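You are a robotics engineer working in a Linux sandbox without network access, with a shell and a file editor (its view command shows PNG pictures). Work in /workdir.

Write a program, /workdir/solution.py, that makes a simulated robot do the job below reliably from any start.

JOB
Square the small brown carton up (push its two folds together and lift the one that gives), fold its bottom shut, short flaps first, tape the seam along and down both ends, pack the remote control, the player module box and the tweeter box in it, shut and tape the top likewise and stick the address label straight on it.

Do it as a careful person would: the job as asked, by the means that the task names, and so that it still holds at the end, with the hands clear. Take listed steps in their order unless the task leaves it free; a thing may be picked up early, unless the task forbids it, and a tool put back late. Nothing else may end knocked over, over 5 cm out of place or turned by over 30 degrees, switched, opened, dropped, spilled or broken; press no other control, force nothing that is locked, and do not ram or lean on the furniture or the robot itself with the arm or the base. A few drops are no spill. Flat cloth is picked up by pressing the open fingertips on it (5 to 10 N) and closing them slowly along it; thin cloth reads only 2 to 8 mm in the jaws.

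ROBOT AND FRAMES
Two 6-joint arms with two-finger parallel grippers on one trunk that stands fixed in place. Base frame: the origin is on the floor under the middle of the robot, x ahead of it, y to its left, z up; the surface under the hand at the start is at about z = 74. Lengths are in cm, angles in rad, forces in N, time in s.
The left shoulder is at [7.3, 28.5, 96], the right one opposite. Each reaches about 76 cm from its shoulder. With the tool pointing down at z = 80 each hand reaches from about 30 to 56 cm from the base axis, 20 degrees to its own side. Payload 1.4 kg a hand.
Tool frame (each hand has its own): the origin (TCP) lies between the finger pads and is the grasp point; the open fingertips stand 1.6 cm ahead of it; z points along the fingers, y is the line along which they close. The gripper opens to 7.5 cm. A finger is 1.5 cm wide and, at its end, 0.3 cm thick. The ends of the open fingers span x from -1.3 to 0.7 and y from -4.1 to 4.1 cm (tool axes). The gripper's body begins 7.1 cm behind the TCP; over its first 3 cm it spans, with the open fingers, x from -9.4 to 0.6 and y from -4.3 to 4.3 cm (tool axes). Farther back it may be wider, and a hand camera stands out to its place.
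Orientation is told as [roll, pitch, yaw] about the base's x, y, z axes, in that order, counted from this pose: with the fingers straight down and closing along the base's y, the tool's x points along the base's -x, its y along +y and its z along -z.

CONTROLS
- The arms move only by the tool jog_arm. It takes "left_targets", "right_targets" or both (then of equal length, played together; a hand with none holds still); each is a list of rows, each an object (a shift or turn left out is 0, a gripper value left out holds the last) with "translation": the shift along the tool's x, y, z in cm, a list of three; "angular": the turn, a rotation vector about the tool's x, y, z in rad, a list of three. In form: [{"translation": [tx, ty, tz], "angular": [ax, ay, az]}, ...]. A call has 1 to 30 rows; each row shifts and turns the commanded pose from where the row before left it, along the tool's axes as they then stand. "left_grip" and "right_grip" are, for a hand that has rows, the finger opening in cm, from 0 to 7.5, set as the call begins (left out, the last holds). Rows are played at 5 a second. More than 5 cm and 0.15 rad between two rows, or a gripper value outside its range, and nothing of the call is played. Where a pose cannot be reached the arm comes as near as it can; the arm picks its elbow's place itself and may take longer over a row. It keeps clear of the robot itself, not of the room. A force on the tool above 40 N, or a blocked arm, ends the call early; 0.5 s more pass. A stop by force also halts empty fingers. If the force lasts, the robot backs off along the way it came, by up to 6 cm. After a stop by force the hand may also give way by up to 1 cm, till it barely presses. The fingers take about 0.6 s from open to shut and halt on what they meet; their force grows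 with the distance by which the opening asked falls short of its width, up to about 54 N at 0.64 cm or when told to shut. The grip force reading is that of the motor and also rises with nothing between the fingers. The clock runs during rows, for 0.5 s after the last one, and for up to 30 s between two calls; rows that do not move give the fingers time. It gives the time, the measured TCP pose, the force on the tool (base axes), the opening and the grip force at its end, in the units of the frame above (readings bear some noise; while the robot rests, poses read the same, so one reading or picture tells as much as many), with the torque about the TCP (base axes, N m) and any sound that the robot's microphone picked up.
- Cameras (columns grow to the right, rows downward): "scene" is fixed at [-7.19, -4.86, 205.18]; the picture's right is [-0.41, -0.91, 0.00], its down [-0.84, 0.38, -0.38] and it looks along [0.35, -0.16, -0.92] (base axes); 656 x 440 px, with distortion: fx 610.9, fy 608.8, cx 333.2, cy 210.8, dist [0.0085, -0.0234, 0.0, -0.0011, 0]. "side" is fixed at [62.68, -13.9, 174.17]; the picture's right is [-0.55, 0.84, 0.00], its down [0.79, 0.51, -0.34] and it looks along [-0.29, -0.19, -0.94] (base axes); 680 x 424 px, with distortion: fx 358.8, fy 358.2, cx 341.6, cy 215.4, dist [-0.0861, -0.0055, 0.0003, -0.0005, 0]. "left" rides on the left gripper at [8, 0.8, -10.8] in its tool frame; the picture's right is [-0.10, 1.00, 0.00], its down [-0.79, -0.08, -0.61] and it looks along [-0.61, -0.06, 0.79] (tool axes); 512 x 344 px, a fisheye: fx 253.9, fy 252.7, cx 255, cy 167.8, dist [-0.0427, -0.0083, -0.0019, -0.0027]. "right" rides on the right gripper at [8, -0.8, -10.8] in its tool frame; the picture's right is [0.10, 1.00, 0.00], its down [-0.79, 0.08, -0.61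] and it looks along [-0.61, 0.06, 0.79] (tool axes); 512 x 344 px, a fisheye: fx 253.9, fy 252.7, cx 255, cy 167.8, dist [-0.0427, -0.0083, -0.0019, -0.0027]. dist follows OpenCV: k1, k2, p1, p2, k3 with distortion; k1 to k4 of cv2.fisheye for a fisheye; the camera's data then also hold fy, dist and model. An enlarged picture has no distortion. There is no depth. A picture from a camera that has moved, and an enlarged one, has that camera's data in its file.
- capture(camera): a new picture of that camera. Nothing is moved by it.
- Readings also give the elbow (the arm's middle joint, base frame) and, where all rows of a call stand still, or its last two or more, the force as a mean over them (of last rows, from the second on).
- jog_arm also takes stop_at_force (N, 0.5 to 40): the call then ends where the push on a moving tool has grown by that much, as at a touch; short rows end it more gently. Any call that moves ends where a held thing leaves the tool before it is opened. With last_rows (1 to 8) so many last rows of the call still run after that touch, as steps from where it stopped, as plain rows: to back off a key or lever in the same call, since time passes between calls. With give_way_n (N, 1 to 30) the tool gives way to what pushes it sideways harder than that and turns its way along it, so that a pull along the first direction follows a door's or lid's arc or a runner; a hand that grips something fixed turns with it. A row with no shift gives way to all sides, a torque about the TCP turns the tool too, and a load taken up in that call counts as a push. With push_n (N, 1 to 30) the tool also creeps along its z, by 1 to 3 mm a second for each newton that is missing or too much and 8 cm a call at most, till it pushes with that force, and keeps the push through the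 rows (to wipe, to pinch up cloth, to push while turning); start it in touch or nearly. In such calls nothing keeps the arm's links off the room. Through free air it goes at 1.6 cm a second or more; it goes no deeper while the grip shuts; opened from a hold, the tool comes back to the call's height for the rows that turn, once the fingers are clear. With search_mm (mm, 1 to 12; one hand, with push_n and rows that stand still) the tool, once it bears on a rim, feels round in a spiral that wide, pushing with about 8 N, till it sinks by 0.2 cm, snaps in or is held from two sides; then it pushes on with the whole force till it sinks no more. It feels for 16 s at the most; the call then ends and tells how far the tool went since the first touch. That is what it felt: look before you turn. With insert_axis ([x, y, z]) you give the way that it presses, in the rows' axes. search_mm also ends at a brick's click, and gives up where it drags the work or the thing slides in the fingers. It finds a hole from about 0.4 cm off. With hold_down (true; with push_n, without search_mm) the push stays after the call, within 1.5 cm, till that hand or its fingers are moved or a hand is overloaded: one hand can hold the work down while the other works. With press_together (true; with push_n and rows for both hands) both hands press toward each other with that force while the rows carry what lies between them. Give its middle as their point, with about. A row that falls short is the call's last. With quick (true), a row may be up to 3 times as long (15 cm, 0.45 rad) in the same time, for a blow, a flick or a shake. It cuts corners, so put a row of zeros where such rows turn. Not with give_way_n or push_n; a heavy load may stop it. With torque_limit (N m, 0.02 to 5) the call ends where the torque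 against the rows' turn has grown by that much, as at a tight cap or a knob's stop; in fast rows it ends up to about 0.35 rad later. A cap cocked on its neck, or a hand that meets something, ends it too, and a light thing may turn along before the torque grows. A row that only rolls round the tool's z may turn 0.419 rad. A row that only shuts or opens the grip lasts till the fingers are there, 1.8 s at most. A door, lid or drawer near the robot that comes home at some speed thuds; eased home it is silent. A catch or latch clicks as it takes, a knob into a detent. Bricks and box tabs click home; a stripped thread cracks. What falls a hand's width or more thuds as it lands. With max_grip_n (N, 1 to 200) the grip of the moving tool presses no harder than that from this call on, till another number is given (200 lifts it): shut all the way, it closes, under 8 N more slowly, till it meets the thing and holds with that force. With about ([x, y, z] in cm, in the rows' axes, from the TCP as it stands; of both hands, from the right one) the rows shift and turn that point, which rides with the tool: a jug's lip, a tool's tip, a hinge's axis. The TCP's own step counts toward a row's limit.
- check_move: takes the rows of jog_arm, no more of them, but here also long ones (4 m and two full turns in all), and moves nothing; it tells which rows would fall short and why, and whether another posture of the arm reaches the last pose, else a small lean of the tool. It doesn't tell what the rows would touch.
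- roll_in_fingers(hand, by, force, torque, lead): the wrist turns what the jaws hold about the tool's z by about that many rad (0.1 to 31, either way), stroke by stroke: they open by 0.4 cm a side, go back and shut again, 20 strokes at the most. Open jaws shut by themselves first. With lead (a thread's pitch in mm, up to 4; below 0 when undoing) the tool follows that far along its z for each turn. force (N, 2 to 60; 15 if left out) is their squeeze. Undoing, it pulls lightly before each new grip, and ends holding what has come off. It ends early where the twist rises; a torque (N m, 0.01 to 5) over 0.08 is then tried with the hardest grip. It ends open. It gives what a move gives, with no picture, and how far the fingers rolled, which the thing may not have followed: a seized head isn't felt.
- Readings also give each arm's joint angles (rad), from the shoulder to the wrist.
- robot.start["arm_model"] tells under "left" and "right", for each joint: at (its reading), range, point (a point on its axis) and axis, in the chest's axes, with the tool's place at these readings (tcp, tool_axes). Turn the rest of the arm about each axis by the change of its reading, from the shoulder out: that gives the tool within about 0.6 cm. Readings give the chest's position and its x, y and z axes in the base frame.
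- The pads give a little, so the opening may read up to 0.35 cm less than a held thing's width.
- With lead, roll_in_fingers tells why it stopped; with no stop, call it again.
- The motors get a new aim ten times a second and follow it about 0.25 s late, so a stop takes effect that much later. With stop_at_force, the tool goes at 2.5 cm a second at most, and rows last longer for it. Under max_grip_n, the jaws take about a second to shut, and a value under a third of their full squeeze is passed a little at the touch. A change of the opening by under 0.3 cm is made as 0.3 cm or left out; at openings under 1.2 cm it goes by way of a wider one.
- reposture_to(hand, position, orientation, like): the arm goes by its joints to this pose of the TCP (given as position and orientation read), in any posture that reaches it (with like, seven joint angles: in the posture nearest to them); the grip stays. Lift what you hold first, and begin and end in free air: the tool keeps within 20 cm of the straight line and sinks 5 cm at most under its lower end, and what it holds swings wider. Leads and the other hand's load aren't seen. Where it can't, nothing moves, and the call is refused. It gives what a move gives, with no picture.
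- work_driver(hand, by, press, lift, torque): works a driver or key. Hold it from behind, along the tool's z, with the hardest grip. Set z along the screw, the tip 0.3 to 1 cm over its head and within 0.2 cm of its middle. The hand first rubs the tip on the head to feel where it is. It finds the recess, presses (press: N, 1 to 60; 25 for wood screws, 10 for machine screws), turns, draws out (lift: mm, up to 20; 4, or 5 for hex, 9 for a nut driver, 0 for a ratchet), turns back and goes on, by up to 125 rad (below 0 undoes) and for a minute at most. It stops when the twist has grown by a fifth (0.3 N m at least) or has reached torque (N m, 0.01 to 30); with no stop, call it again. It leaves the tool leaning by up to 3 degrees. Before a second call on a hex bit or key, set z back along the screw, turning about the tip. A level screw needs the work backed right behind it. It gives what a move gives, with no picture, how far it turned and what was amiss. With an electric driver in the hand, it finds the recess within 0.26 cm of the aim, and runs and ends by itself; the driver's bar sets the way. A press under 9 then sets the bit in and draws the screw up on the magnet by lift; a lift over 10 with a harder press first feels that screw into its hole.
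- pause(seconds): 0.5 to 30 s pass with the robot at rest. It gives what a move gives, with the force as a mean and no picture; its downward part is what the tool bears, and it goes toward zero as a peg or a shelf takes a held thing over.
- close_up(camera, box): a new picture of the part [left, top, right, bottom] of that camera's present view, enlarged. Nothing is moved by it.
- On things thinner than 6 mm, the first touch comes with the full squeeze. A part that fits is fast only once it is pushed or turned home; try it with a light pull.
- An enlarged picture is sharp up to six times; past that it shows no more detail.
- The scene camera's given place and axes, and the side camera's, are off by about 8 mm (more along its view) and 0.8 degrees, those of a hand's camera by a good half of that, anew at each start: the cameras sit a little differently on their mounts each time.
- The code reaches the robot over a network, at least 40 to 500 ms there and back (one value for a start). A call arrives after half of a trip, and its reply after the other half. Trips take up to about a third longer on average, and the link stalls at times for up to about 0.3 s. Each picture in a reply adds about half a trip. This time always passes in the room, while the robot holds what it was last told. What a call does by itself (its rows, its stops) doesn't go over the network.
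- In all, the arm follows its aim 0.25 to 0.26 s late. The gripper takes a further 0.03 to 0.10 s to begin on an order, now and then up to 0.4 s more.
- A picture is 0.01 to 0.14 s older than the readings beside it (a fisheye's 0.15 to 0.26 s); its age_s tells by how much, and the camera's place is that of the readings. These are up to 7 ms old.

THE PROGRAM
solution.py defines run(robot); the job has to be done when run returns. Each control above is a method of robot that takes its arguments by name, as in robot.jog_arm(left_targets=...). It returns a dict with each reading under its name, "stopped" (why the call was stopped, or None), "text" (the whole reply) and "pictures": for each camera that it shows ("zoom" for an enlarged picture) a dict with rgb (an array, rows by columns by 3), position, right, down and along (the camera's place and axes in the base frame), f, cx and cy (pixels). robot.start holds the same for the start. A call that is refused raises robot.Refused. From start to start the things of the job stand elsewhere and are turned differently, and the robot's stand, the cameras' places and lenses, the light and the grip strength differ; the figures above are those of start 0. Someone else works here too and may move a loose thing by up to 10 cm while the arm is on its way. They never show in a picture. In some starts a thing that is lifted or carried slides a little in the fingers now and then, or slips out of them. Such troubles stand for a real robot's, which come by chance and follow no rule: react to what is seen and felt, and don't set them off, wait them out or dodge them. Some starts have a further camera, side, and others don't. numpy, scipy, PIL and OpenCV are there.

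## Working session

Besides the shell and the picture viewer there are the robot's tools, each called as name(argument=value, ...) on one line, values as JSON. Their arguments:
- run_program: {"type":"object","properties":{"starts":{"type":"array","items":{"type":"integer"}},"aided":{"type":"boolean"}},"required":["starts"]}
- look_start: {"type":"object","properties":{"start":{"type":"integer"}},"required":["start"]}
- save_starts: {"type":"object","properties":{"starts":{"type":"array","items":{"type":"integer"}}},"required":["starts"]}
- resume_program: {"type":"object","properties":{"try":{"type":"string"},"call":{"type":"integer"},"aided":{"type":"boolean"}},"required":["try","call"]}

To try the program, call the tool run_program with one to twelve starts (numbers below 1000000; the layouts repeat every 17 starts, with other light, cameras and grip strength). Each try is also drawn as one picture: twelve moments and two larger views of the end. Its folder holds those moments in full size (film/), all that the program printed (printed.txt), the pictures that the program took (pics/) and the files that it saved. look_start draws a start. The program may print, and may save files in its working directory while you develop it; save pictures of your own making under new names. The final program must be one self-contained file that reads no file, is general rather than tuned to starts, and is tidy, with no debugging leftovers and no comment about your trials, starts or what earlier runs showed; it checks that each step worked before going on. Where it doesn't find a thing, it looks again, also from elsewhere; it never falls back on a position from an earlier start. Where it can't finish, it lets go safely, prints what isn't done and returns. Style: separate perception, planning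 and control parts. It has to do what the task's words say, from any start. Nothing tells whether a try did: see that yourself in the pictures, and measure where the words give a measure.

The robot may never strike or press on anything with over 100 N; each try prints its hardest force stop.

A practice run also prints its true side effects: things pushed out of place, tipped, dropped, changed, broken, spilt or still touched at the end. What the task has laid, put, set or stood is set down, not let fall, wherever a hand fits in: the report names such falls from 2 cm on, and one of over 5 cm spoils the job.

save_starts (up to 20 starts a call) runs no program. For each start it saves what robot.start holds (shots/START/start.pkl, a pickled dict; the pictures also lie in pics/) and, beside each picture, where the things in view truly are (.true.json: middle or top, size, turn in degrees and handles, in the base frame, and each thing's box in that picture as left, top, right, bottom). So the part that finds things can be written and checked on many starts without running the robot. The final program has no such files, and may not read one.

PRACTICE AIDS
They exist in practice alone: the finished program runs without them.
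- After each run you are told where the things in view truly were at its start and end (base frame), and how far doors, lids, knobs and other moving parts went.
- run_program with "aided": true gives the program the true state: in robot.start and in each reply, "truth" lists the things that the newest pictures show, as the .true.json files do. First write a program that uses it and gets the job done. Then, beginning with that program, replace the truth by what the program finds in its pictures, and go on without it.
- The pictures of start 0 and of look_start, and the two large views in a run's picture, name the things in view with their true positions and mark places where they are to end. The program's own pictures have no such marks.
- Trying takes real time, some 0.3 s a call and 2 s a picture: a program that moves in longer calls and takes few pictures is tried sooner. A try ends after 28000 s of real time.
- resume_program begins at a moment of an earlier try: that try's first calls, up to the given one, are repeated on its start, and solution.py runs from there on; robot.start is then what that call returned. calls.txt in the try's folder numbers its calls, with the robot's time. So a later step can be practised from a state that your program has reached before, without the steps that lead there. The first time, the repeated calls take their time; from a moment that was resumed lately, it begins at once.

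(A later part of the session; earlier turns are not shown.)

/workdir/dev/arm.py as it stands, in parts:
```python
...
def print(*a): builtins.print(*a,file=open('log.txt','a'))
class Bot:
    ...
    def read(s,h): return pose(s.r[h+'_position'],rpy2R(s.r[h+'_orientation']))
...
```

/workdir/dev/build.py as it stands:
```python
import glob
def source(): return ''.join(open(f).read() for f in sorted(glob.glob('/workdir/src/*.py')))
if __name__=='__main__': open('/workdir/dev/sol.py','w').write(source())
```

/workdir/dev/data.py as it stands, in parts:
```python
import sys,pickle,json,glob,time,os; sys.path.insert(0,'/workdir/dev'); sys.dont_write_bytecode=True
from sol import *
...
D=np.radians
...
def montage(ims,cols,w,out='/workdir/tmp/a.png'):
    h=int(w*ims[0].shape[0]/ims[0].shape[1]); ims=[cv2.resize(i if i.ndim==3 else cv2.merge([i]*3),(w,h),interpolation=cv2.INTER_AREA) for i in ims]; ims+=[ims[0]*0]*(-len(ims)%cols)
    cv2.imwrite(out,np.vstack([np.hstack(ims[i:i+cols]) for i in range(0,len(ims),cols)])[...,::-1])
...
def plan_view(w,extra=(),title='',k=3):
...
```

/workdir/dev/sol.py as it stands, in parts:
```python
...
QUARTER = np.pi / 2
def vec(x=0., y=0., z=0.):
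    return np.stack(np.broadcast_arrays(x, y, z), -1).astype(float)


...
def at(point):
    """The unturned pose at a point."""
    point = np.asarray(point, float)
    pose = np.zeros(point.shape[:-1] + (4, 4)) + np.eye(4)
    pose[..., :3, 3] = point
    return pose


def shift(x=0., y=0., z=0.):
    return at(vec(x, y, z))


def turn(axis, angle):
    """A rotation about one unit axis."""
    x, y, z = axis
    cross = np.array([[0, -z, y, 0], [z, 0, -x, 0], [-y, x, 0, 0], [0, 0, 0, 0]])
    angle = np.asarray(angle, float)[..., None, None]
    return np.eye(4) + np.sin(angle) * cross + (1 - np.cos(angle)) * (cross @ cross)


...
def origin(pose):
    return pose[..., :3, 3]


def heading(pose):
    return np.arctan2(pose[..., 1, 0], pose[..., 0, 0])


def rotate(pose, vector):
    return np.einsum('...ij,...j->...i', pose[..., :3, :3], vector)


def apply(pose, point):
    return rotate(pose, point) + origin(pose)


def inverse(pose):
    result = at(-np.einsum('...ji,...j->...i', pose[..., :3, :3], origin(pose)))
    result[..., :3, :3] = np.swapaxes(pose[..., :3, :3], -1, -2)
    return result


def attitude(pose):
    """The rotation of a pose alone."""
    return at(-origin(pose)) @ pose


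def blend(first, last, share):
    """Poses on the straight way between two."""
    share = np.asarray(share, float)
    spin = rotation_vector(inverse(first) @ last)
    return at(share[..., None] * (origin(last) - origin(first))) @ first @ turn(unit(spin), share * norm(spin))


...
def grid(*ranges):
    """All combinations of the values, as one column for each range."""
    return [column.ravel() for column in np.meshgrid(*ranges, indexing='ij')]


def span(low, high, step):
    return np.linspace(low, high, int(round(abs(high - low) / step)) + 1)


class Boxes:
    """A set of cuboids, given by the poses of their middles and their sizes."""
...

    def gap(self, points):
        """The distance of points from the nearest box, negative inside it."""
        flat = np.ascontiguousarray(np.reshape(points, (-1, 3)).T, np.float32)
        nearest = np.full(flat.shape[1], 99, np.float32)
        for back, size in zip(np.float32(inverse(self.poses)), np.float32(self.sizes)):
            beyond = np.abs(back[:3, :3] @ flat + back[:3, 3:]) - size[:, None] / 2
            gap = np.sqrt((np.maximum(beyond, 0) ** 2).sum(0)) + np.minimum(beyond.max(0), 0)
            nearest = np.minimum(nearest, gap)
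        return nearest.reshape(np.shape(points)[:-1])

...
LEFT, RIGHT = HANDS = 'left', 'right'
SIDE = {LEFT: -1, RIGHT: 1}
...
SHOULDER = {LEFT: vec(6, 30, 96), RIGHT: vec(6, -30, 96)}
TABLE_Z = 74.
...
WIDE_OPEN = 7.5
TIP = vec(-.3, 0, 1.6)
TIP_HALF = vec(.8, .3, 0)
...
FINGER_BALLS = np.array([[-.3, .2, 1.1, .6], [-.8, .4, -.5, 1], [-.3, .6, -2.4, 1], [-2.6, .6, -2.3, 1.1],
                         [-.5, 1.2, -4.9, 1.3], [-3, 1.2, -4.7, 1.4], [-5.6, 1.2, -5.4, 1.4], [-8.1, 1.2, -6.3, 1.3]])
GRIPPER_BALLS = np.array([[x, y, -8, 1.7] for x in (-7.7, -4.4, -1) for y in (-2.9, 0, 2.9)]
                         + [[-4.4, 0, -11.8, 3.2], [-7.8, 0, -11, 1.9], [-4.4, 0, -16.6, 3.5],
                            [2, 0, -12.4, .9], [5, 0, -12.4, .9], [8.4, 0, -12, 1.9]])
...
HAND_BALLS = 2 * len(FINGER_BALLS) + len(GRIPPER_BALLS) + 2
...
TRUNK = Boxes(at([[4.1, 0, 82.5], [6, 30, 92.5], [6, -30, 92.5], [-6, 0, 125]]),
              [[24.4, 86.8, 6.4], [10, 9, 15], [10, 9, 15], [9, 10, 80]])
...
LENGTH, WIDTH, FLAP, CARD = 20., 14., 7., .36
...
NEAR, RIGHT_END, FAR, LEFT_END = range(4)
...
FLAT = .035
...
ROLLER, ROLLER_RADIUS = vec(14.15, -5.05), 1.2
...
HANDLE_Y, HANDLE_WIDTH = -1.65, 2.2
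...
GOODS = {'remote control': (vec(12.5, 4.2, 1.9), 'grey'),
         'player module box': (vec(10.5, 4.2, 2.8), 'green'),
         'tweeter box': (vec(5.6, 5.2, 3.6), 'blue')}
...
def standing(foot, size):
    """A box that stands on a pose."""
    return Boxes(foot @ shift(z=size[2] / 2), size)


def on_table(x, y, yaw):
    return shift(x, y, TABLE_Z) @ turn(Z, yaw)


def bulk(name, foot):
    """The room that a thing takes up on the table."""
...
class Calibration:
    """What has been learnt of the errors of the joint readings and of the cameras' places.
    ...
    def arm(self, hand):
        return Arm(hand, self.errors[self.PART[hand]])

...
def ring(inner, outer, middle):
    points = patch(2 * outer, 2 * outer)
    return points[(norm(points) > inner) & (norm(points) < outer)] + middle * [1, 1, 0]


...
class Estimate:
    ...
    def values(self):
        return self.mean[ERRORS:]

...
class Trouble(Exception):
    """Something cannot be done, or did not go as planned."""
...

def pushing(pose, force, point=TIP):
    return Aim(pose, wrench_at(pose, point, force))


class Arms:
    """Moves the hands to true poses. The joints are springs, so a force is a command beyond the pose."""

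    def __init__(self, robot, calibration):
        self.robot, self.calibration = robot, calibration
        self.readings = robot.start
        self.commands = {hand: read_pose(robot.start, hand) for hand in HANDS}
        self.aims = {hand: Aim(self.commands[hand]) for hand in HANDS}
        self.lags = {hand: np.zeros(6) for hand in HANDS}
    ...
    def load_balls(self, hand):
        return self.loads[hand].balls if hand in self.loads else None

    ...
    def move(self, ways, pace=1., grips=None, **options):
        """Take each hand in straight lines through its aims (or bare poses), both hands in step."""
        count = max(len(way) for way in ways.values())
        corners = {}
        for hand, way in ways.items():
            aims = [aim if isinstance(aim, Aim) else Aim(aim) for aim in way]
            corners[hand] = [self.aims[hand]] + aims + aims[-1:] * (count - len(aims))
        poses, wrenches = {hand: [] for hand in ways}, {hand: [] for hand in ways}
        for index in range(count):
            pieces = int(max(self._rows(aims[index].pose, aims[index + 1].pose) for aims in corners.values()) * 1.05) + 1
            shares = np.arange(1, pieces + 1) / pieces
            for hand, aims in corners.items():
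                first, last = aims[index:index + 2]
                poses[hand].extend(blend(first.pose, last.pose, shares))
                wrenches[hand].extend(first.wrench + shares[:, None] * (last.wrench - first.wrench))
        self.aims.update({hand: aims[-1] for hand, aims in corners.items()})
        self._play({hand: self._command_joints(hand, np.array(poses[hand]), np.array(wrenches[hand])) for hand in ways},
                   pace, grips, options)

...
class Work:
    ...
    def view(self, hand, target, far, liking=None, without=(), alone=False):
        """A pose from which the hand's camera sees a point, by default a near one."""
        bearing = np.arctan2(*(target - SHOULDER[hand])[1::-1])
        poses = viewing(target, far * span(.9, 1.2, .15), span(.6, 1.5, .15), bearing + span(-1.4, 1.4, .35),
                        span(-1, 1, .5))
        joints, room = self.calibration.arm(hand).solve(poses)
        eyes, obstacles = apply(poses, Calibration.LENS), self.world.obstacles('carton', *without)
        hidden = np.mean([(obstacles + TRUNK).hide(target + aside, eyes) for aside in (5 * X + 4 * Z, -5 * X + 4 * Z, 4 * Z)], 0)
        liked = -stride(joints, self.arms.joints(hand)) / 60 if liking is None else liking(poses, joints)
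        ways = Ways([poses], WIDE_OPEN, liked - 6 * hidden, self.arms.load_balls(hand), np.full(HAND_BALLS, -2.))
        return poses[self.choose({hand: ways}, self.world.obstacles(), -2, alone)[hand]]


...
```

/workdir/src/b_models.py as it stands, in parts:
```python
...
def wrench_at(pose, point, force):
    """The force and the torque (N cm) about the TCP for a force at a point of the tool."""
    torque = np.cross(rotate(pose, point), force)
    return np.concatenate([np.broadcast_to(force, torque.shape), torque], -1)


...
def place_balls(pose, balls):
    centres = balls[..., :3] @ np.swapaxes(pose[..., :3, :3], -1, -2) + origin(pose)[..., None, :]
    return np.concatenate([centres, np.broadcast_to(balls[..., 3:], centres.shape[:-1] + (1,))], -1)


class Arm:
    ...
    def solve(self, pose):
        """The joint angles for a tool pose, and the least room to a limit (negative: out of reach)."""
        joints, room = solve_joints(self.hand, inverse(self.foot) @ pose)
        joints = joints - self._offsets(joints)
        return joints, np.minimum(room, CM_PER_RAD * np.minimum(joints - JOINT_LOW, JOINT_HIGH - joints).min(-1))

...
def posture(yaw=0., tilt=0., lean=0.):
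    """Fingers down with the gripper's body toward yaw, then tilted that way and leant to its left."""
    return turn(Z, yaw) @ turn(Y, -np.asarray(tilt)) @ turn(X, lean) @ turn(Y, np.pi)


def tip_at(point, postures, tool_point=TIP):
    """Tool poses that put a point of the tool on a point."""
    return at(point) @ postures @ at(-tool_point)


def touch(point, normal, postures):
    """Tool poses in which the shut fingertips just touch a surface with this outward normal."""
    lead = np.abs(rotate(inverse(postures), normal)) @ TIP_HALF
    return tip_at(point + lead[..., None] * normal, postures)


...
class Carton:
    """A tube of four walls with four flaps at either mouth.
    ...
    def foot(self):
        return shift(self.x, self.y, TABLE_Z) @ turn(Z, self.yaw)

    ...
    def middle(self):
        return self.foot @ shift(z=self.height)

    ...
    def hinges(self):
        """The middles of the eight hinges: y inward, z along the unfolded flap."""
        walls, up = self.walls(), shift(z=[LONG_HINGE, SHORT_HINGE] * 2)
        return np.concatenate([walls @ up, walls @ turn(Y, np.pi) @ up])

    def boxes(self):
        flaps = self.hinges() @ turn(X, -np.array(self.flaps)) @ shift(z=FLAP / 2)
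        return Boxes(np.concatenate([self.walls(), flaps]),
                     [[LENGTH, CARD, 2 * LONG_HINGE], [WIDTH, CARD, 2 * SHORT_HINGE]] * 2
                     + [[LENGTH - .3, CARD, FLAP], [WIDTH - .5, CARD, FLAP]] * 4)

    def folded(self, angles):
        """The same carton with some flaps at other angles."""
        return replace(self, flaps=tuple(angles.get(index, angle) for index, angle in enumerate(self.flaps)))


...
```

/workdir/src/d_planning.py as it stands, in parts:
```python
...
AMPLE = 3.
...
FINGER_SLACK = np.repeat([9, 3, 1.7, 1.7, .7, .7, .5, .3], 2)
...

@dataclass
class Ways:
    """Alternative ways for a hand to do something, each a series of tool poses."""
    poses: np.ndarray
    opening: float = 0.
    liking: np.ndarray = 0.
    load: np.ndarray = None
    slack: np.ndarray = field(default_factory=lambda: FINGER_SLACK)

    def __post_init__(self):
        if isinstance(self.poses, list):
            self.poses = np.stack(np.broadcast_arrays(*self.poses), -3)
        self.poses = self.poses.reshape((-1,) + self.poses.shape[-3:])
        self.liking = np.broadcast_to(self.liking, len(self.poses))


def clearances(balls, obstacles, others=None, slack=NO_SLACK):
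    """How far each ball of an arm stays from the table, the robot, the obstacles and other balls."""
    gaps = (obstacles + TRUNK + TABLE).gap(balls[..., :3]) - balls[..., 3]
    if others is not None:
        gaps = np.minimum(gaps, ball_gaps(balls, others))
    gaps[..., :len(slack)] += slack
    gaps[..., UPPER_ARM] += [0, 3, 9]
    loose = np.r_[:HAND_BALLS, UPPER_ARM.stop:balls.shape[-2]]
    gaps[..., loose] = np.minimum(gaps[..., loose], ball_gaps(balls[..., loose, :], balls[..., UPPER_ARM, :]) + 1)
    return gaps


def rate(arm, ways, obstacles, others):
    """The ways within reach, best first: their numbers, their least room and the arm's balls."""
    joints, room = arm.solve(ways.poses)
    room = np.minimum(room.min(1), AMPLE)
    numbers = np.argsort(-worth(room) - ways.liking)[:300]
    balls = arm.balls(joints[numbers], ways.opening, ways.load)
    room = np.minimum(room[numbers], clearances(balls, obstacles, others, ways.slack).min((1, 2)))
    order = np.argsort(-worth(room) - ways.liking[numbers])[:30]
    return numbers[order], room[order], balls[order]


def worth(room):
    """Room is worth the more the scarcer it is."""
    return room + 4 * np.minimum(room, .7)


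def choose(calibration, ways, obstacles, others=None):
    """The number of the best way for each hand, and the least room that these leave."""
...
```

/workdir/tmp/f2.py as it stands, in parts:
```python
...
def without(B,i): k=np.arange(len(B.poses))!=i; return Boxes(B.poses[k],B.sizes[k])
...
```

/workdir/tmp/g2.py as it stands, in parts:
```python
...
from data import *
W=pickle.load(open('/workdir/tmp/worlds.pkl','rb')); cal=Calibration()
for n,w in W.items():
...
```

```bash
cd /workdir && python3 - <<'E'
import re
def sub(f,a,b,c=1):
    s=open(f).read(); assert a in s,(f,a); open(f,'w').write(s.replace(a,b) if c==0 else s.replace(a,b,c))
open('dev/ed.py','w').write('''def sub(f,a,b,c=1):
    f=f if '/' in f else __import__('glob').glob('/workdir/src/'+f+'*.py')[0]
    s=open(f).read(); assert a in s,(f,a); open(f,'w').write(s.replace(a,b) if c==0 else s.replace(a,b,c))
def cut(f,a,b,new):
    """replace from a up to (not including) b"""
    f=f if '/' in f else __import__('glob').glob('/workdir/src/'+f+'*.py')[0]
    s=open(f).read(); i=s.index(a); j=s.index(b,i+1) if b else len(s); open(f,'w').write(s[:i]+new+s[j:])
''')
import sys; sys.path.insert(0,'dev'); from ed import *
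sub('a_','''    def gap(self, points):''','''    def without(self, *numbers):
        return Boxes(np.delete(self.poses, numbers, 0), np.delete(self.sizes, numbers, 0))

    def rim_points(self):
        """Points along the upper and lower edges of the boxes."""
        steps = vec(*grid(span(-.5, .5, .25), span(-.5, .5, .5), [-.5, .5]))
        return apply(self.poses[:, None], self.sizes[:, None] * steps).reshape(-1, 3)

    def gap(self, points):''')
cut('b_','def touch(','\n\n# ====','''def touch(point, normal, postures, tool_point=TIP):
    """Tool poses in which a fingertip just touches a surface with this outward normal."""
    lead = np.abs(rotate(inverse(postures), normal)) @ TIP_HALF
    return tip_at(point + lead[..., None] * normal, postures, tool_point)
''')
sub('b_','''    def folded(self, angles):''','''    def placed(self, foot):
        return replace(self, x=foot[0, 3], y=foot[1, 3], yaw=heading(foot))

    def rolled(self):
        """The carton after a quarter turn that brings its near side up."""
        order = (6, 5, 4, 7, 2, 1, 0, 3) if self.upright else range(8)
        return replace(self, upright=not self.upright, flaps=tuple(self.flaps[index] for index in order))

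    def folded(self, angles):''')
cut('e_','@dataclass\nclass Aim','@dataclass\nclass Load','')
cut('e_','def pushing(','class Arms','')
sub('e_','aims = [aim if isinstance(aim, Aim) else Aim(aim) for aim in way]','aims = as_aims(way)')
cut('d_','@dataclass\nclass Ways','def clearances','''@dataclass
class Aim:
    """A tool pose, and the force and torque that the tool is to exert there."""
    pose: np.ndarray
    wrench: np.ndarray = field(default_factory=lambda: np.zeros(6))


def pushing(pose, force, point=TIP):
    return Aim(pose, wrench_at(pose, point, force))


def as_aims(way):
    return [aim if isinstance(aim, Aim) else Aim(aim) for aim in way]


class Ways:
    """Alternative ways for a hand to do something, as named stages of stacked aims or bare poses.

    Besides the room, the arm has to avoid some parts of the thing that it works on.
    The swept points are those that this thing passes through.
    """

    def __init__(self, opening, liking, avoid=Boxes(), swept=None, load=None, slack=FINGER_SLACK, **stages):
        self.opening, self.avoid, self.swept, self.load, self.slack = opening, avoid, swept, load, slack
        self.stages = {name: as_aims(way) for name, way in stages.items()}
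        self.poses = np.stack(np.broadcast_arrays(*(aim.pose for way in self.stages.values() for aim in way)), 1)
        self.liking = np.broadcast_to(liking, len(self.poses))

    def stage(self, name, number):
        count = len(self.poses)
        return [Aim(np.broadcast_to(aim.pose, (count, 4, 4))[number], np.broadcast_to(aim.wrench, (count, 6))[number])
                for aim in self.stages[name]]


def chosen(ways, numbers):
    """For each stage of the ways with these numbers, each hand's aims."""
    return {name: {hand: ways[hand].stage(name, number) for hand, number in numbers.items()}
            for name in next(iter(ways.values())).stages}


''')
cut('d_','def rate(','def worth','''def rate(arm, ways, obstacles, others):
    """The ways within reach, best first: their numbers, their least room and the arm's balls."""
    joints, room = arm.solve(ways.poses)
    room = np.minimum(room.min(1), AMPLE)
    if ways.swept is not None:
        room = np.minimum(room, (obstacles + TRUNK).gap(ways.swept).min(-1))
    numbers = np.argsort(-worth(room) - ways.liking)[:np.clip(np.sum(room > -.5), 10, 300)]
    balls = arm.balls(joints[numbers], ways.opening, ways.load)
    room = np.minimum(room[numbers], clearances(balls, obstacles + ways.avoid, others, ways.slack).min((1, 2)))
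    order = np.argsort(-worth(room) - ways.liking[numbers])[:16]
    return numbers[order], room[order], balls[order]


''')
import os; os.rename('src/d_planning.py','src/d1_planning.py')
sub('f_',"Ways([poses], WIDE_OPEN, liked - 6 * hidden, self.arms.load_balls(hand), np.full(HAND_BALLS, -2.))","Ways(WIDE_OPEN, liked - 6 * hidden, load=self.arms.load_balls(hand), slack=np.full(HAND_BALLS, -2.), look=[poses])")
E
cat > src/d2_plans.py <<'E'


# =============================================================================
# Planning: what the hands do to the carton
# =============================================================================

def raised(pose, height):
    return shift(z=height) @ pose


def passing(points, first, poses):
    """Where points of a thing come to lie as it is moved from its first pose through others."""
    return np.concatenate([apply((pose @ inverse(first))[..., None, :, :], points) for pose in poses], -2)


def dragging(carton, goal):
    """A fingertip of each hand presses on the flat carton and slides it."""
    feet = blend(carton.foot, goal, [0, .33, .67, 1])
    swept = passing(carton.boxes().rim_points(), carton.foot, feet[1:])
    along, across, tilt, lean = grid([0, 5, 9, 13], [-7, 0, 7], [0, .25, .5], [0, .35])
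    ways = {}
    for hand, side in SIDE.items():
        postures = posture(np.arctan2(*(origin(goal) - SHOULDER[hand])[1::-1]), tilt, side * lean)
        poses = [touch(apply(foot, vec(side * along, across, 1)), Z, postures) for foot in feet]
        ways[hand] = Ways(0, -abs(along - 10) / 6 - abs(across) / 14 - tilt - lean, swept=swept,
                          ready=[raised(poses[0], 5)], press=[poses[0]],
                          drag=[pushing(pose, -6 * Z) for pose in poses], leave=[poses[-1], raised(poses[-1], 5)])
    return ways


def lower_wall(carton):
    """The middle of the long wall that a lying carton rests on."""
    return carton.foot @ shift(-WIDTH / 2 * np.cos(carton.shear))


def squeezing(carton):
    """The shut fingers push the two folds together, and the right ones lift theirs as it gives."""
    frame = lower_wall(carton)
    along = rotate(frame, X)
    tilt, swivel, lean = grid(span(-.2, .6, .2), span(-.6, .6, .3), [-.15, 0, .15])

    def left(angle, force=0., off=vec()):
        pose = frame @ touch(vec(-10, 0, .25) + off * [-1, 1, 1], -X, posture(QUARTER, tilt, lean - .55) @ turn(Z, swivel))
        return pushing(pose, force * (np.cos(.41 * angle) * along - .05 * Z))

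    def right(angle, force=0., off=vec()):
        fold = vec(10.1 + 14.3 * np.cos(angle), 0, 14.3 * np.sin(angle) - .3 - .7 * angle)
        pose = frame @ touch(fold + off, X, posture(QUARTER, tilt, lean) @ turn(Z, swivel))
        return pushing(pose, -force * (np.cos(.41 * angle) * along + np.sin(.41 * angle) * Z))

    return {hand: Ways(0, -abs(tilt) - 2 * abs(swivel) - 5 * abs(lean),
                       ready=[aim(FLAT, off=vec(2, 0, 4))], lower=[aim(FLAT, off=vec(1.6))],
                       pinch=[aim(FLAT), aim(FLAT, 10), aim(.15, 10)], squeeze=[aim(.15, 31)],
                       lift=[aim(*step) for step in ((.24, 27), (.36, 19), (.52, 13), (.78, 9), (1.05, 6), (1.3, 5))],
                       leave=[aim(1.2), aim(.55), aim(.5, off=vec(2, 0, 2))])
            for hand, aim in ((LEFT, left), (RIGHT, right))}


def bending(carton):
    """The right jaws straddle the upper right corner and bend the tube past square, by as much as it springs back.

    The left fingers keep it from sliding until the pressure from above does.
    """
    frame = lower_wall(carton)
    tilt, lean = grid(span(-.3, .6, .1), [-.1, 0, .1])
    opening = 4.5

    def corner(angle, force=vec(), off=vec()):
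        point = vec(10 + 11.8 * np.cos(angle) + .5 * np.sin(angle), 0, .3 + 11.8 * np.sin(angle) - .3 * np.cos(angle))
        postures = posture(QUARTER, tilt, lean + np.arcsin(2.2 * np.sin(max(angle, QUARTER)) / opening))
        return pushing(frame @ tip_at(point + off, postures, TIP - opening / 2 * Y), rotate(frame, force))

    def stop(off=vec(), force=vec()):
        return pushing(frame @ tip_at(vec(-10.4, 0, .4) + off, posture(QUARTER, tilt, lean - .6)), rotate(frame, force))

    start, liking = carton.shear, -abs(tilt - .1) - 8 * abs(lean)
    held, away = stop(force=vec(2, 0, -1)), stop(vec(-8, 0, 13))
    return {LEFT: Ways(0, liking, ready=[stop(vec(-2, 0, 3))], lower=[stop(vec(-1.2))], push=[held] * 4,
                       clear=[stop(vec(-2.5, 0, 1.5)), away], bend=[away] * 2, leave=[away] * 3),
            RIGHT: Ways(opening, liking, ready=[corner(start, off=vec(3.5, 0, 4))], lower=[corner(start, off=vec(2.5, 0, .5))],
                        push=[corner(angle, -2 * X, .7 * Z) for angle in np.linspace(start + .1, 1.71, 4)],
                        clear=[corner(1.75, vec(-2, 0, -6))] * 2, bend=[corner(angle, vec(-1, 0, -5)) for angle in (2.05, 2.42)],
                        leave=[corner(2.05), corner(1.55), corner(1.5, off=vec(2, 0, 4))])}


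def clasp(side, reach, tilt, lean, swivel):
    """Tool poses, in a frame across the carton, with the fingertips on the wall at this side."""
    return touch(side * reach * X, side * X, posture(QUARTER, tilt, side * lean) @ turn(Z, swivel))


def rolling(carton, goal):
    """Lifted between two fingertips, the carton is turned near side up, and rolled the last part on its edge."""
    first, last = carton, carton.rolled().placed(goal)
    arc = [last.foot @ shift(y=-first.height) @ turn(X, angle) @ shift(0, first.height, last.height) for angle in (.5, .25, 0)]
    high = max(first.height, last.height) + 3.7
    lifted, turned = raised(first.foot, (high + first.height) / 2), raised(arc[0], TABLE_Z + high - arc[0][2, 3])
    swept = passing(first.boxes().rim_points(), first.middle,
                    [*blend(lifted, turned @ turn(X, -QUARTER), [0, .5, 1]), *(arc @ turn(X, -QUARTER))])
    tilt, amount, lean, swivel = grid(span(.75, 1.35, .15), [1.25, 1.45], [.55, .75, .95], [-.4, 0, .4])
    ways = {}
    for hand, side in SIDE.items():
        def hold(middle, swung, force=6., up=.45, off=0.):
            level = at(origin(middle)) @ turn(Z, heading(middle))
            pose = level @ clasp(side, LENGTH / 2 + CARD + off, tilt - swung * amount, lean, swivel)
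            return pushing(pose, rotate(level, vec(-side * force, 0, up)))

        ways[hand] = Ways(0, 2 * amount - lean - abs(swivel), swept=swept,
                          ready=[hold(first.middle, 0, 0, 0, 2.5)], pinch=[hold(first.middle, 0, 0, 0), hold(first.middle, 0)],
                          swing=[hold(lifted, 0), hold(blend(lifted, turned, .6), .5), hold(turned, 1)],
                          lower=[hold(middle, 1, up=-1) for middle in arc],
                          leave=[hold(last.middle, 1, 0, 0), hold(last.middle, 1, 0, 0, 2.5)])
    return ways


def sliding(carton, goal, quarters):
    """Between two fingertips, on the walls so many quarter turns from its ends, the carton is slid and turned."""
    feet = blend(carton.foot, goal, span(0, 1, 1 / 6))
    reach = (WIDTH if quarters % 2 else LENGTH) / 2 + CARD
    frames = feet @ shift(z=carton.height + 1) @ turn(Z, quarters * QUARTER)
    swept = passing(carton.boxes().rim_points(), carton.foot, feet[1:])
    tilt, lean, swivel = grid([-.3, 0, .3], [.25, .5], span(-1.6, 1.6, .4))
    ways = {}
    for hand, side in SIDE.items():
        on, off = clasp(side, reach, tilt, lean, swivel), clasp(side, reach + 2.2, tilt, lean, swivel)
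        fingers = place_balls(frames[0] @ on, np.vstack([FINGER_BALLS[3:], GRIPPER_BALLS]))
        crowded = np.maximum(.8 + fingers[..., 3] - carton.boxes().gap(fingers[..., :3]), 0).max(1)
        ways[hand] = Ways(0, 2 * lean - abs(tilt) - .4 * abs(swivel) - 5 * crowded, swept=swept,
                          ready=[frames[0] @ off], pinch=[frames[0] @ on],
                          slide=[pushing(frame @ on, rotate(frame, -4.5 * side * X)) for frame in frames],
                          leave=[frames[-1] @ on, frames[-1] @ off])
    return ways


def on_flap(carton, flap, angle, postures, place, force=0., point=TIP):
    """A fingertip on a flap at this angle. Its place is along the hinge, off the flap's face, and up the flap."""
    face = carton.hinges()[flap] @ turn(X, -angle)
    normal = rotate(face, -Y)
    pose = touch(apply(face, place * [1, -1, 1]) + CARD / 2 * normal, normal, attitude(carton.foot) @ postures, point)
    return pushing(pose, -force * normal, point)


def tucking(carton):
    """Each hand folds a short flap in. The two open fingers of the right one then hold both down."""
    tilt, lean, swivel = grid(span(0, .5, .1), [.5, .7], [-.4, 0, .4])
    avoid = carton.boxes().without(4 + LEFT_END, 4 + RIGHT_END)
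    folds = (0, 0), (.45, 3), (.9, 4), (1.35, 4.5), (1.7, 5), (2.05, 5)

    def left(angle, force=0., off=0., radius=4.3):
        return on_flap(carton, LEFT_END, angle, posture(QUARTER, tilt, -lean) @ turn(Z, swivel), vec(1.5, off, radius), force)

    def right(angle, force=0., off=0., radius=4.3):
        return on_flap(carton, RIGHT_END, angle, posture(QUARTER, tilt * .6), vec(-1.5, off, radius), force, TIP - 3.9 * Y)

    holding = carton.top @ touch(vec(0, .2, -CARD - .2), Z, posture(QUARTER, tilt * .6))
    slack = np.r_[FINGER_SLACK + 1.7, [2.] * 9]
    return {LEFT: Ways(0, -abs(tilt - .2) - abs(lean - .7) - abs(swivel), avoid, slack=slack,
                       ready=[left(0, off=2, radius=8)], lower=[left(0, off=1.5)], fold=[left(*fold) for fold in folds],
                       hold=[left(2.05, 5, radius=3.6)] * 2, leave=[left(1.5, radius=3.3), left(1.5, off=4, radius=1)]),
            RIGHT: Ways(WIDE_OPEN, -4 * abs(tilt - .3), avoid, slack=slack,
                        ready=[right(0, off=2.5, radius=9)], lower=[right(0, off=1.5)], fold=[right(*fold) for fold in folds],
                        hold=[right(1.55, 2, radius=5), pushing(holding, -2.5 * Z)], leave=[pushing(holding, -7 * Z)] * 2)}


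def creasing(carton):
    """The left hand pinches the near flap's corner from the side and turns the flap in over the short ones."""
    lean, flip = grid(span(1.2, 1.6, .1), [0, np.pi])

    def corner(angle, back=0.):
        return carton.hinges()[NEAR] @ turn(X, -angle) @ shift(-8.6, 0, 5.2) @ posture(0, lean) @ turn(Z, flip) @ shift(z=-back)

    start = carton.flaps[NEAR]
    return {LEFT: Ways(4.5, -lean, ready=[corner(start, 5.5)], reach=[corner(start)],
                       start=[corner(angle) for angle in (.26, .52, .78)], finish=[corner(1.02)],
                       back=[corner(.8), corner(.58)], leave=[corner(.58, 5)])}


def closing_far(carton):
    """The right fingertips push the far flap flat."""
    yaw, tilt, lean = grid(span(.7, 2.3, .4), span(-.5, .3, .2), span(.3, .9, .2))
    postures = posture(yaw, tilt, lean)
    start = carton.flaps[FAR]
    avoid = carton.boxes().without(4 + FAR, 4 + LEFT_END, 4 + RIGHT_END)

    def far(angle, force=0., off=0.):
        return on_flap(carton, FAR, angle, postures, vec(-1.5, off, 5.), force)

    fingers = place_balls(far(.3).pose, np.vstack([FINGER_BALLS[3:], GRIPPER_BALLS]))
    crowded = np.maximum(fingers[..., 3] - carton.folded({FAR: .3}).boxes().gap(fingers[..., :3]), 0).max(1)
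    return {RIGHT: Ways(0, -abs(lean - .6) - 2 * tilt - 2 * crowded, avoid, ready=[far(start, off=2.5)],
                        fold=[far(start), far(.45, 4.5), far(.85, 5.5), far(1.25, 6), far(QUARTER + .04, 8)])}


def pressing(carton):
    """The left hand pushes the near flap flat with one finger, and holds the lid shut with one on either flap."""
    tilt, yaw = grid(span(.5, .9, .1), [-.2, 0, .2])
    opening, postures = 4., posture(yaw, tilt)
    finger, start = TIP - (opening / 2 + .15) * Y, min(carton.flaps[NEAR], QUARTER)
    shut = carton.top @ touch(vec(-3.6, 0, 0), Z, postures)

    def near(share, force=0., off=0.):
        return on_flap(carton, NEAR, start + share * (QUARTER - start), postures, vec(-3.6, off, 5.), force, finger)

    return {LEFT: Ways(opening, -3 * abs(tilt - .8) - 3 * abs(yaw), ready=[raised(near(0, off=1.5).pose, 3)],
                       lower=[near(0, off=1.2)], fold=[near(0), near(.4, 5), near(.7, 6.5), near(1, 8)],
                       press=[pushing(shut, -19 * Z)], leave=[shut, raised(shut, 3) @ shift(z=-6)])}


def gun_grip(tilt):
    """The tool's pose in the frame of the gun, on the handle and with the camera toward the roller."""
    return shift(-3.9, HANDLE_Y, -.6) @ posture(np.pi, -tilt)


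def taping(carton, grip):
    """The roller runs up the right end wall, over the edge and along the seam past its middle. Lifting it cuts the tape."""
    upright, trailing = grid(span(1.4, 1.9, .1), span(.9, 1.9, .2))
    wall, roller = LENGTH / 2 + CARD + ROLLER_RADIUS, apply(inverse(grip), ROLLER)

    def gun(along, height, force=vec(), share=0.):
        pose = carton.top @ shift(along, 0, height) @ turn(Y, upright + share * (trailing - upright)) @ turn(X, QUARTER)
        return pushing(pose @ at(-ROLLER) @ grip, rotate(carton.foot, force), roller)

    down = vec(-1.5, 0, -11)
    return {RIGHT: Ways(HANDLE_WIDTH, -3 * abs(upright - 1.5) - abs(trailing - 1.3), carton.boxes(),
                        ready=[gun(wall + 3, -6)], touch=[gun(wall, -6), gun(wall, -6, -6.5 * X)],
                        climb=[gun(wall, -1.8, vec(-6.5, 0, 1)), gun(wall - .3, -1, -2 * X), gun(wall - .3, 1, vec(-2, 0, 2)),
                               gun(9.5, 2.3, vec(-1, 0, 1)), gun(7.5, 2.3, -X)],
                        press=[gun(7.5, ROLLER_RADIUS, down), gun(4, ROLLER_RADIUS, down)],
                        roll=[gun(-4, ROLLER_RADIUS, down, 1)],
                        cut=[gun(-4, ROLLER_RADIUS, -X, 1), gun(-4.5, 11, share=1)])}
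E
cat > tmp/s1.py <<'E'
import sys; sys.path.insert(0,'/workdir/dev')
from data import *
W=pickle.load(open('/workdir/tmp/worlds.pkl','rb')); cal=Calibration()
def ops(x,y,yaw):
    out={}
    for nm,fl in(('B',0),('T',QUARTER)):
        C=Carton(x,y,yaw,True,QUARTER,(0,)*4+(fl,)*4); S=C.folded({1:1.57,3:1.57}); K=S.folded({0:1.57,2:1.57})
        out['tuck'+nm]=lambda C=C:tucking(C); out['crea'+nm]=lambda S=S:creasing(S); out['far'+nm]=lambda S=S:closing_far(S.folded({0:1})); out['pres'+nm]=lambda K=K:pressing(K.folded({0:.58}))
        out['tp0'+nm]=lambda K=K:taping(K,gun_grip(0)); out['tp3'+nm]=lambda K=K:taping(K,gun_grip(.3))
        for a in(1,-1): out[f'sl{a}'+nm]=lambda K=K,a=a:sliding(K,K.foot@turn(Z,a*QUARTER),0)
    L=Carton(x,y,yaw); B=L.rolled().folded({i:QUARTER for i in range(4)})
    out['roll1']=lambda:rolling(L,L.foot); out['roll2']=lambda:rolling(B,L.foot@shift(y=4)); out['roll3']=lambda:rolling(B.rolled(),L.foot)
    F=Carton(x,y,yaw,shear=FLAT); out['sq']=lambda:squeezing(F); out['bend']=lambda:bending(replace(F,shear=.6))
    return out
if __name__=='__main__':
  first=True
  for cx,cy in((42,-3),(42,-12),(40,-22),(36,-12),(36,-20),(32,-14),(32,-22)):
    for yaw in(-75,-90,-105,-120):
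        o=ops(cx,cy,D(yaw)); t=time.time()
        if first: print(' '*11,*[k.rjust(5) for k in o]); first=False
        print(f'{cx:2} {cy:3} {yaw:4}',*[f'{choose(cal,w(),Boxes())[1]:5.1f}' for w in o.values()],round(time.time()-t,1))
E
python3 dev/build.py && python3 tmp/s1.py
```

```text
            tuckB creaB  farB presB  tp0B  tp3B  sl1B sl-1B tuckT creaT  farT presT  tp0T  tp3T  sl1T sl-1T roll1 roll2 roll3    sq  bend
42  -3  -75   2.5   3.0   1.0   3.0   3.0   3.0  -7.3  -3.5   2.6   3.0   1.2   3.0   2.9   3.0  -6.9  -1.9   2.8   3.0   2.8   3.0   3.0 0.5
42  -3  -90   2.8   1.9   0.8   3.0   3.0   3.0  -4.7  -7.1   2.5   1.9   2.0   3.0   2.6   3.0  -4.4  -5.6   2.9   2.9   3.0   3.0   3.0 0.5
42  -3 -105   2.5  -5.0   2.4   3.0   3.0   3.0  -1.6 -10.0   2.5  -3.5   2.4   3.0   2.5   3.0  -1.2  -8.6   2.7   2.8   2.8   3.0   3.0 0.5
42  -3 -120   1.5 -12.9   2.8  -0.0   0.1   3.0   0.8 -12.2   2.5 -11.3   3.0   3.0   0.1   3.0   1.2 -10.9  -0.2  -2.2   0.6   3.0   2.9 0.4
42 -12  -75   2.3   3.0   1.2   3.0   3.0   3.0  -5.0  -6.2   2.6   3.0   2.1   3.0   2.7   3.0  -3.5  -4.7   1.2   3.0   2.8   3.0   3.0 0.4
42 -12  -90   2.5   3.0   1.9   3.0   3.0   3.0  -3.3 -10.3   2.5   3.0   2.5   3.0   1.4   3.0  -1.8  -8.9   2.7   2.8   2.9   3.0   3.0 0.5
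42 -12 -105   2.5   0.2   2.4   2.8   3.0   2.8  -2.4 -13.9   2.5   0.5   2.4   3.0   0.4   3.0   1.1 -12.6   2.4   1.9   2.8   3.0   3.0 0.4
42 -12 -120   2.5 -11.8   2.9   0.5   2.2   3.0   1.0 -16.9   2.6 -10.4   3.0   3.0   1.4   3.0   0.4 -15.6  -2.0  -4.9  -0.6   3.0   2.9 0.4
40 -22  -75   2.5   3.0   1.2   3.0   3.0   3.0  -4.3 -10.4   2.6   3.0   2.7   3.0   2.7   3.0  -4.4  -9.0   0.6   1.6   1.6   3.0   3.0 0.4
40 -22  -90   2.5   3.0   1.9   3.0   3.0   3.0  -3.9 -14.7   2.5   3.0   2.9   3.0   1.5   3.0  -0.4 -13.4   2.8   2.8   2.8   3.0   3.0 0.5
40 -22 -105   2.5   2.8   2.5   3.0   1.9   3.0  -1.3 -18.7   2.5   2.2   2.4   3.0  -2.4   2.5   0.4 -17.4   1.9   1.7   2.0   3.0   3.0 0.4
40 -22 -120   1.3  -8.0   2.4  -1.5   1.5   3.0   0.8 -22.0   2.7  -6.5   3.0   1.1  -3.8   2.6  -0.1 -20.9  -4.2  -7.5  -3.2   3.0   2.9 0.4
36 -12  -75   2.6   3.0   1.9   3.0   2.8   3.0  -3.7  -2.5   2.6   3.0   2.3   3.0   0.8   3.0  -0.2  -1.2   1.6   2.2   2.0   3.0   3.0 0.4
36 -12  -90   2.5   3.0   2.3   3.0   1.8   3.0  -0.9  -5.6   2.6   3.0   2.4   3.0  -3.0   2.4   0.2  -5.3   2.9   2.9   3.0   3.0   3.0 0.4
36 -12 -105   2.5   1.2   2.4   3.0   1.5   3.0   0.1  -9.3   2.5   1.2   3.0   3.0  -4.3   2.8   1.0  -8.4   1.5   2.1   1.5   3.0   3.0 0.5
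36 -12 -120   2.5  -7.4   3.0   3.0  -0.0   3.0   3.0 -12.4   2.5  -6.1   3.0   3.0  -1.8   3.0   2.1 -11.1  -3.7  -0.1  -3.7   3.0   3.0 0.4
36 -20  -75   2.6   3.0   2.1   3.0   3.0   3.0  -4.3  -6.2   2.6   3.0   2.9   3.0   1.7   3.0  -0.7  -4.7   1.2   2.2   1.2   3.0   3.0 0.4
36 -20  -90   2.5   3.0   2.5   3.0   1.9   3.0  -0.3 -10.5   2.6   3.0   2.4   3.0  -0.7   2.4   0.2  -9.1   2.6   2.6   2.7   3.0   3.0 0.4
36 -20 -105   2.5   2.5   2.4   2.7   1.4   3.0   0.1 -14.5   2.5   2.2   3.0   3.0  -4.3   1.7   1.0 -13.2   1.2   2.8   1.8   3.0   3.0 0.4
36 -20 -120   2.6  -4.6   3.0   2.5   1.4   3.0   2.6 -17.9   2.5  -3.2   3.0   3.0  -4.3   2.5   1.8 -16.7  -2.3  -3.0  -2.3   2.9   3.0 0.4
32 -14  -75   2.6   3.0   2.5   3.0   1.8   3.0  -0.4  -1.0   2.7   0.5   2.4   3.0  -0.2   2.3   0.1   0.1  -0.5   0.7  -1.9   2.7   2.5 0.4
32 -14  -90   2.6   3.0   2.4   3.0   1.4   3.0   0.5  -4.5   2.6   3.0   3.0   3.0  -4.3   1.6   0.5  -3.5   1.3   1.3   0.1   3.0   3.0 0.4
32 -14 -105   2.5   1.8   3.0   3.0   1.4   2.2   2.4  -7.7   2.6   1.8   3.0   3.0  -4.3   2.2   0.4  -7.3  -1.9   0.6  -1.9   3.0   3.0 0.4
32 -14 -120   2.2  -4.0   3.0   3.0 -16.2  -0.1   2.7 -11.0   2.5  -2.4   3.0   3.0 -12.9   1.6   0.9 -10.5  -4.5  -0.8  -4.5   3.0   3.0 0.4
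32 -22  -75   2.6   3.0   2.8   3.0   2.8   3.0  -3.5  -4.7   2.7   0.5   2.3   3.0   1.1   3.0  -2.1  -3.2  -0.1   0.7  -1.9   2.7   2.5 0.4
32 -22  -90   2.6   3.0   2.9   3.0   1.5   3.0   0.7  -9.1   2.6   3.0   3.0   3.0  -1.4   1.8   0.4  -7.7   1.0   1.2   0.1   3.0   3.0 0.4
32 -22 -105   2.5   3.0   2.4   3.0   0.9   2.2   1.7 -13.2   2.5   3.0   2.9   3.0  -4.4   1.4   0.4 -11.9  -0.5   0.7  -1.9   3.0   3.0 0.4
32 -22 -120   2.5   0.2   3.0   3.0   0.2  -0.3   3.0 -16.8   2.5   0.5   3.0   2.9  -4.3  -0.3   0.6 -15.6  -2.7  -1.7  -3.5   3.0   3.0 0.4
```

```bash
cd /workdir && cat > src/d3_places.py <<'E'


# =============================================================================
# Planning: where on the table to work
# =============================================================================

SHUT = (QUARTER,) * 4
OPEN = (0.,) * 4
ENOUGH = 2.2


def best_place(calibration, candidates, likings, plans, obstacles):
    """The candidate with the best sum of its liking and of the least room that the plans for it leave."""
    best = -np.inf, None, None
    for number in np.argsort(-likings):
        room = ENOUGH
        for ways in plans(candidates[number]):
            if worth(room) + likings[number] <= best[0]:
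                break
            room = min(room, choose(calibration, ways, obstacles)[1])
        if worth(room) + likings[number] > best[0]:
            best = worth(room) + likings[number], candidates[number], room
    if best[1] is None or best[2] < -1.5:
        raise Trouble('there is no place with enough room')
    return best[1]


def work_zone(spot):
    """The part of the table that the carton and the hands need at the work spot."""
    return standing(spot @ shift(y=1), vec(33, 29, 20))


def squaring_zone(carton, goal):
    zone = standing(goal, vec(44, 10, 20))
    for foot in blend(carton.foot, goal, [.33, .67, 1]):
        zone += standing(foot, vec(35, 24.5, 20))
    return zone


def in_the_way(world, zone):
    return [name for name in GOODS if name in world.places and zone.gap(bulk(name, world.places[name]).rim_points()).min() < .1]


def work_spot(calibration, world):
    """Where both hands can turn, shut and tape the carton."""
    def plans(spot):
        lying = Carton(0, 0, 0).placed(spot)
        yield rolling(lying, spot)
        for lower in (SHUT, OPEN):
            shut = replace(lying, upright=True, flaps=SHUT + lower)
            yield taping(shut, gun_grip(GUN_TILT))
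            yield creasing(shut.folded({NEAR: 0}))
            yield tucking(replace(shut, flaps=OPEN + lower))
            yield closing_far(shut.folded({FAR: 0}))
            yield sliding(shut, spot @ turn(Z, .8), 0)
        yield rolling(shut, spot @ shift(y=4))
        yield rolling(shut.rolled(), spot)

    x, y, yaw = grid(span(30, 44, 2), span(-24, 0, 2), np.radians(span(-105, -80, 5)))
    spots, obstacles = on_table(x, y, yaw), world.obstacles('carton', *GOODS)
    rims = apply(spots[:, None], ring(12.5, 13, vec()) + Z)
    inset = world.inset(rims).min(1)
    fits = (inset > 0) & (obstacles.gap(rims).min(1) > 2)
    likings = .2 * np.minimum(inset, 5) - .04 * abs(x - 39) - .02 * abs(y + 12) - 2 * abs(yaw + 1.62)
    likings = likings[fits] - [.3 * len(in_the_way(world, work_zone(spot))) for spot in spots[fits]]
    return best_place(calibration, spots[fits], likings, plans, obstacles)


def squaring_spot(calibration, world, spot):
    """Where the flat carton is to lie so that both its folds are in reach, and the work spot is near."""
    carton = world.carton

    def plans(goal):
        yield dragging(carton, goal)
        yield squeezing(carton.placed(goal))
        yield bending(replace(carton, shear=.6).placed(goal @ shift(-1.2)))

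    along, across, yaw = grid(span(-2, 14, 2), span(-6, 6, 2), np.radians(span(-40, 10, 10)))
    goals, obstacles = spot @ turn(Z, yaw) @ shift(along, across), world.obstacles('carton', *GOODS)
    rims = passing(carton.boxes().rim_points(), carton.foot, [goals])
    fits = (world.inset(rims).min(1) > -1) & (obstacles.gap(rims).min(1) > 1.5)
    likings = -.04 * np.hypot(along - 7, across) - 1.2 * abs(yaw)
    likings = likings[fits] - [.3 * len(in_the_way(world, squaring_zone(carton, goal) + work_zone(spot))) for goal in goals[fits]]
    return best_place(calibration, goals[fits], likings, plans, obstacles)
E
python3 - <<'E'
import sys; sys.path.insert(0,'/workdir/dev'); from ed import *
sub('d2','def gun_grip(tilt):','GUN_TILT = .3\n\n\ndef gun_grip(tilt):')
E
cat > tmp/s2.py <<'E'
import sys; sys.path.insert(0,'/workdir/dev')
from data import *
import sol
W=pickle.load(open('/workdir/tmp/worlds.pkl','rb')); cal=Calibration()
bp=sol.best_place
def spy(c,cand,l,plans,ob):
    t=time.time(); r=bp(c,cand,l,plans,ob); print(f' [{len(cand)} {time.time()-t:.0f}s] {r[0,3]:.0f} {r[1,3]:.0f} {np.degrees(heading(r)):.0f}:',*[f'{choose(c,w,ob)[1]:.1f}' for w in plans(r)],end=''); return r
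sol.best_place=spy
ims=[];S={}
for n,w in W.items():
    if len(sys.argv)>1 and str(n) not in sys.argv: continue
    print(n,end='')
    try:
        s=work_spot(cal,w); g=squaring_spot(cal,w,s); S[n]=s,g
        print('',[k[:3] for k in in_the_way(w,work_zone(s)+squaring_zone(w.carton,g))])
        ims.append(plan_view(w,[(work_zone(s),(0,0,255)),(standing(s,vec(20,14,1)),(0,0,255)),(standing(g,vec(34,23.6,1)),(255,0,255))],n))
    except Trouble as e: print(e)
montage(ims,6,300)
if len(sys.argv)==1: pickle.dump(S,open('/workdir/tmp/spots.pkl','wb'))
E
python3 dev/build.py && python3 tmp/s2.py
```

```text
0 [264 2s] 40 -18 -95: 2.6 3.0 3.0 2.5 3.0 2.9 3.0 3.0 2.5 3.0 3.0 2.3 2.6 [189 0s] 37 -24 -95: 2.2 3.0 3.0 ['rem', 'pla', 'twe']
1 [397 2s] 36 -16 -90: 2.7 2.3 3.0 2.6 3.0 3.0 3.0 3.0 2.5 3.0 3.0 2.1 2.1 [182 1s] 34 -20 -90: 3.0 3.0 3.0 ['rem']
2 [369 3s] 40 -12 -90: 2.8 3.0 3.0 2.6 3.0 3.0 3.0 3.0 2.5 3.0 3.0 2.7 2.5 [16 1s] 34 -9 -100: 2.2 2.0 3.0 []
3 [218 1s] 40 -24 -100: 2.4 3.0 3.0 2.5 3.0 3.0 3.0 3.0 2.5 3.0 3.0 2.8 3.0 [201 0s] 37 -30 -100: 3.0 3.0 3.0 ['pla', 'twe']
4 [498 8s] 36 -22 -90: 2.1 2.6 3.0 2.6 3.0 2.7 3.0 3.0 2.5 3.0 3.0 1.9 2.3 [177 0s] 30 -26 -90: 2.3 3.0 3.0 []
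5 [227 32s] 40 -2 -90: 2.6 3.0 2.0 2.5 3.0 1.6 3.0 2.0 2.1 3.0 3.0 1.6 1.2 [85 0s] 34 -8 -110: 2.7 3.0 3.0 ['rem', 'pla', 'twe']
6 [110 1s] 38 -22 -95: 2.5 2.7 3.0 2.5 3.0 3.0 3.0 3.0 2.5 3.0 3.0 2.7 2.8there is no place with enough room
7 [133 21s] 34 -18 -85: 1.3 2.2 3.0 2.6 3.0 2.8 3.0 3.0 2.6 3.0 3.0 0.7 1.0 [81 0s] 30 -18 -85: 2.1 3.0 3.0 ['rem', 'twe']
8 [277 9s] 36 -18 -85: 2.2 2.7 3.0 2.6 3.0 2.7 3.0 3.0 2.6 3.0 3.0 2.0 2.4 [143 1s] 32 -20 -85: 2.1 3.0 3.0 ['pla', 'twe']
9 [420 3s] 38 -12 -90: 2.9 2.9 3.0 2.6 3.0 3.0 3.0 3.0 2.5 3.0 3.0 3.0 2.7 [66 1s] 34 -14 -90: 3.0 2.3 3.0 []
10 [481 3s] 38 -12 -95: 2.9 3.0 2.2 2.6 3.0 3.0 3.0 2.2 2.5 3.0 3.0 2.3 3.0 [259 0s] 37 -18 -95: 3.0 3.0 3.0 ['rem']
11 [344 6s] 42 -12 -90: 2.7 3.0 3.0 2.5 3.0 3.0 3.0 3.0 2.5 3.0 2.7 2.3 2.4 [123 1s] 37 -17 -100: 2.8 3.0 3.0 ['rem', 'pla']
12 [328 2s] 40 -12 -90: 2.8 3.0 3.0 2.6 3.0 3.0 3.0 3.0 2.5 3.0 3.0 2.7 2.6 [57 1s] 40 -10 -90: 3.0 2.3 3.0 []
13 [302 2s] 40 -18 -95: 2.6 3.0 3.0 2.5 3.0 3.0 3.0 3.0 2.5 3.0 3.0 2.3 2.6 [164 1s] 35 -21 -105: 2.2 3.0 3.0 ['rem']
14 [264 2s] 36 -24 -90: 2.4 2.8 3.0 2.6 3.0 2.7 3.0 3.0 2.5 3.0 3.0 2.6 3.0 [165 1s] 33 -28 -100: 2.9 3.0 3.0 ['rem']
15there is no place with enough room
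16 [430 14s] 36 -10 -85: 2.3 2.8 3.0 2.6 3.0 2.8 3.0 3.0 2.6 3.0 3.0 2.2 2.6 [177 2s] 33 -13 -105: 2.5 3.0 3.0 ['rem', 'twe']
```

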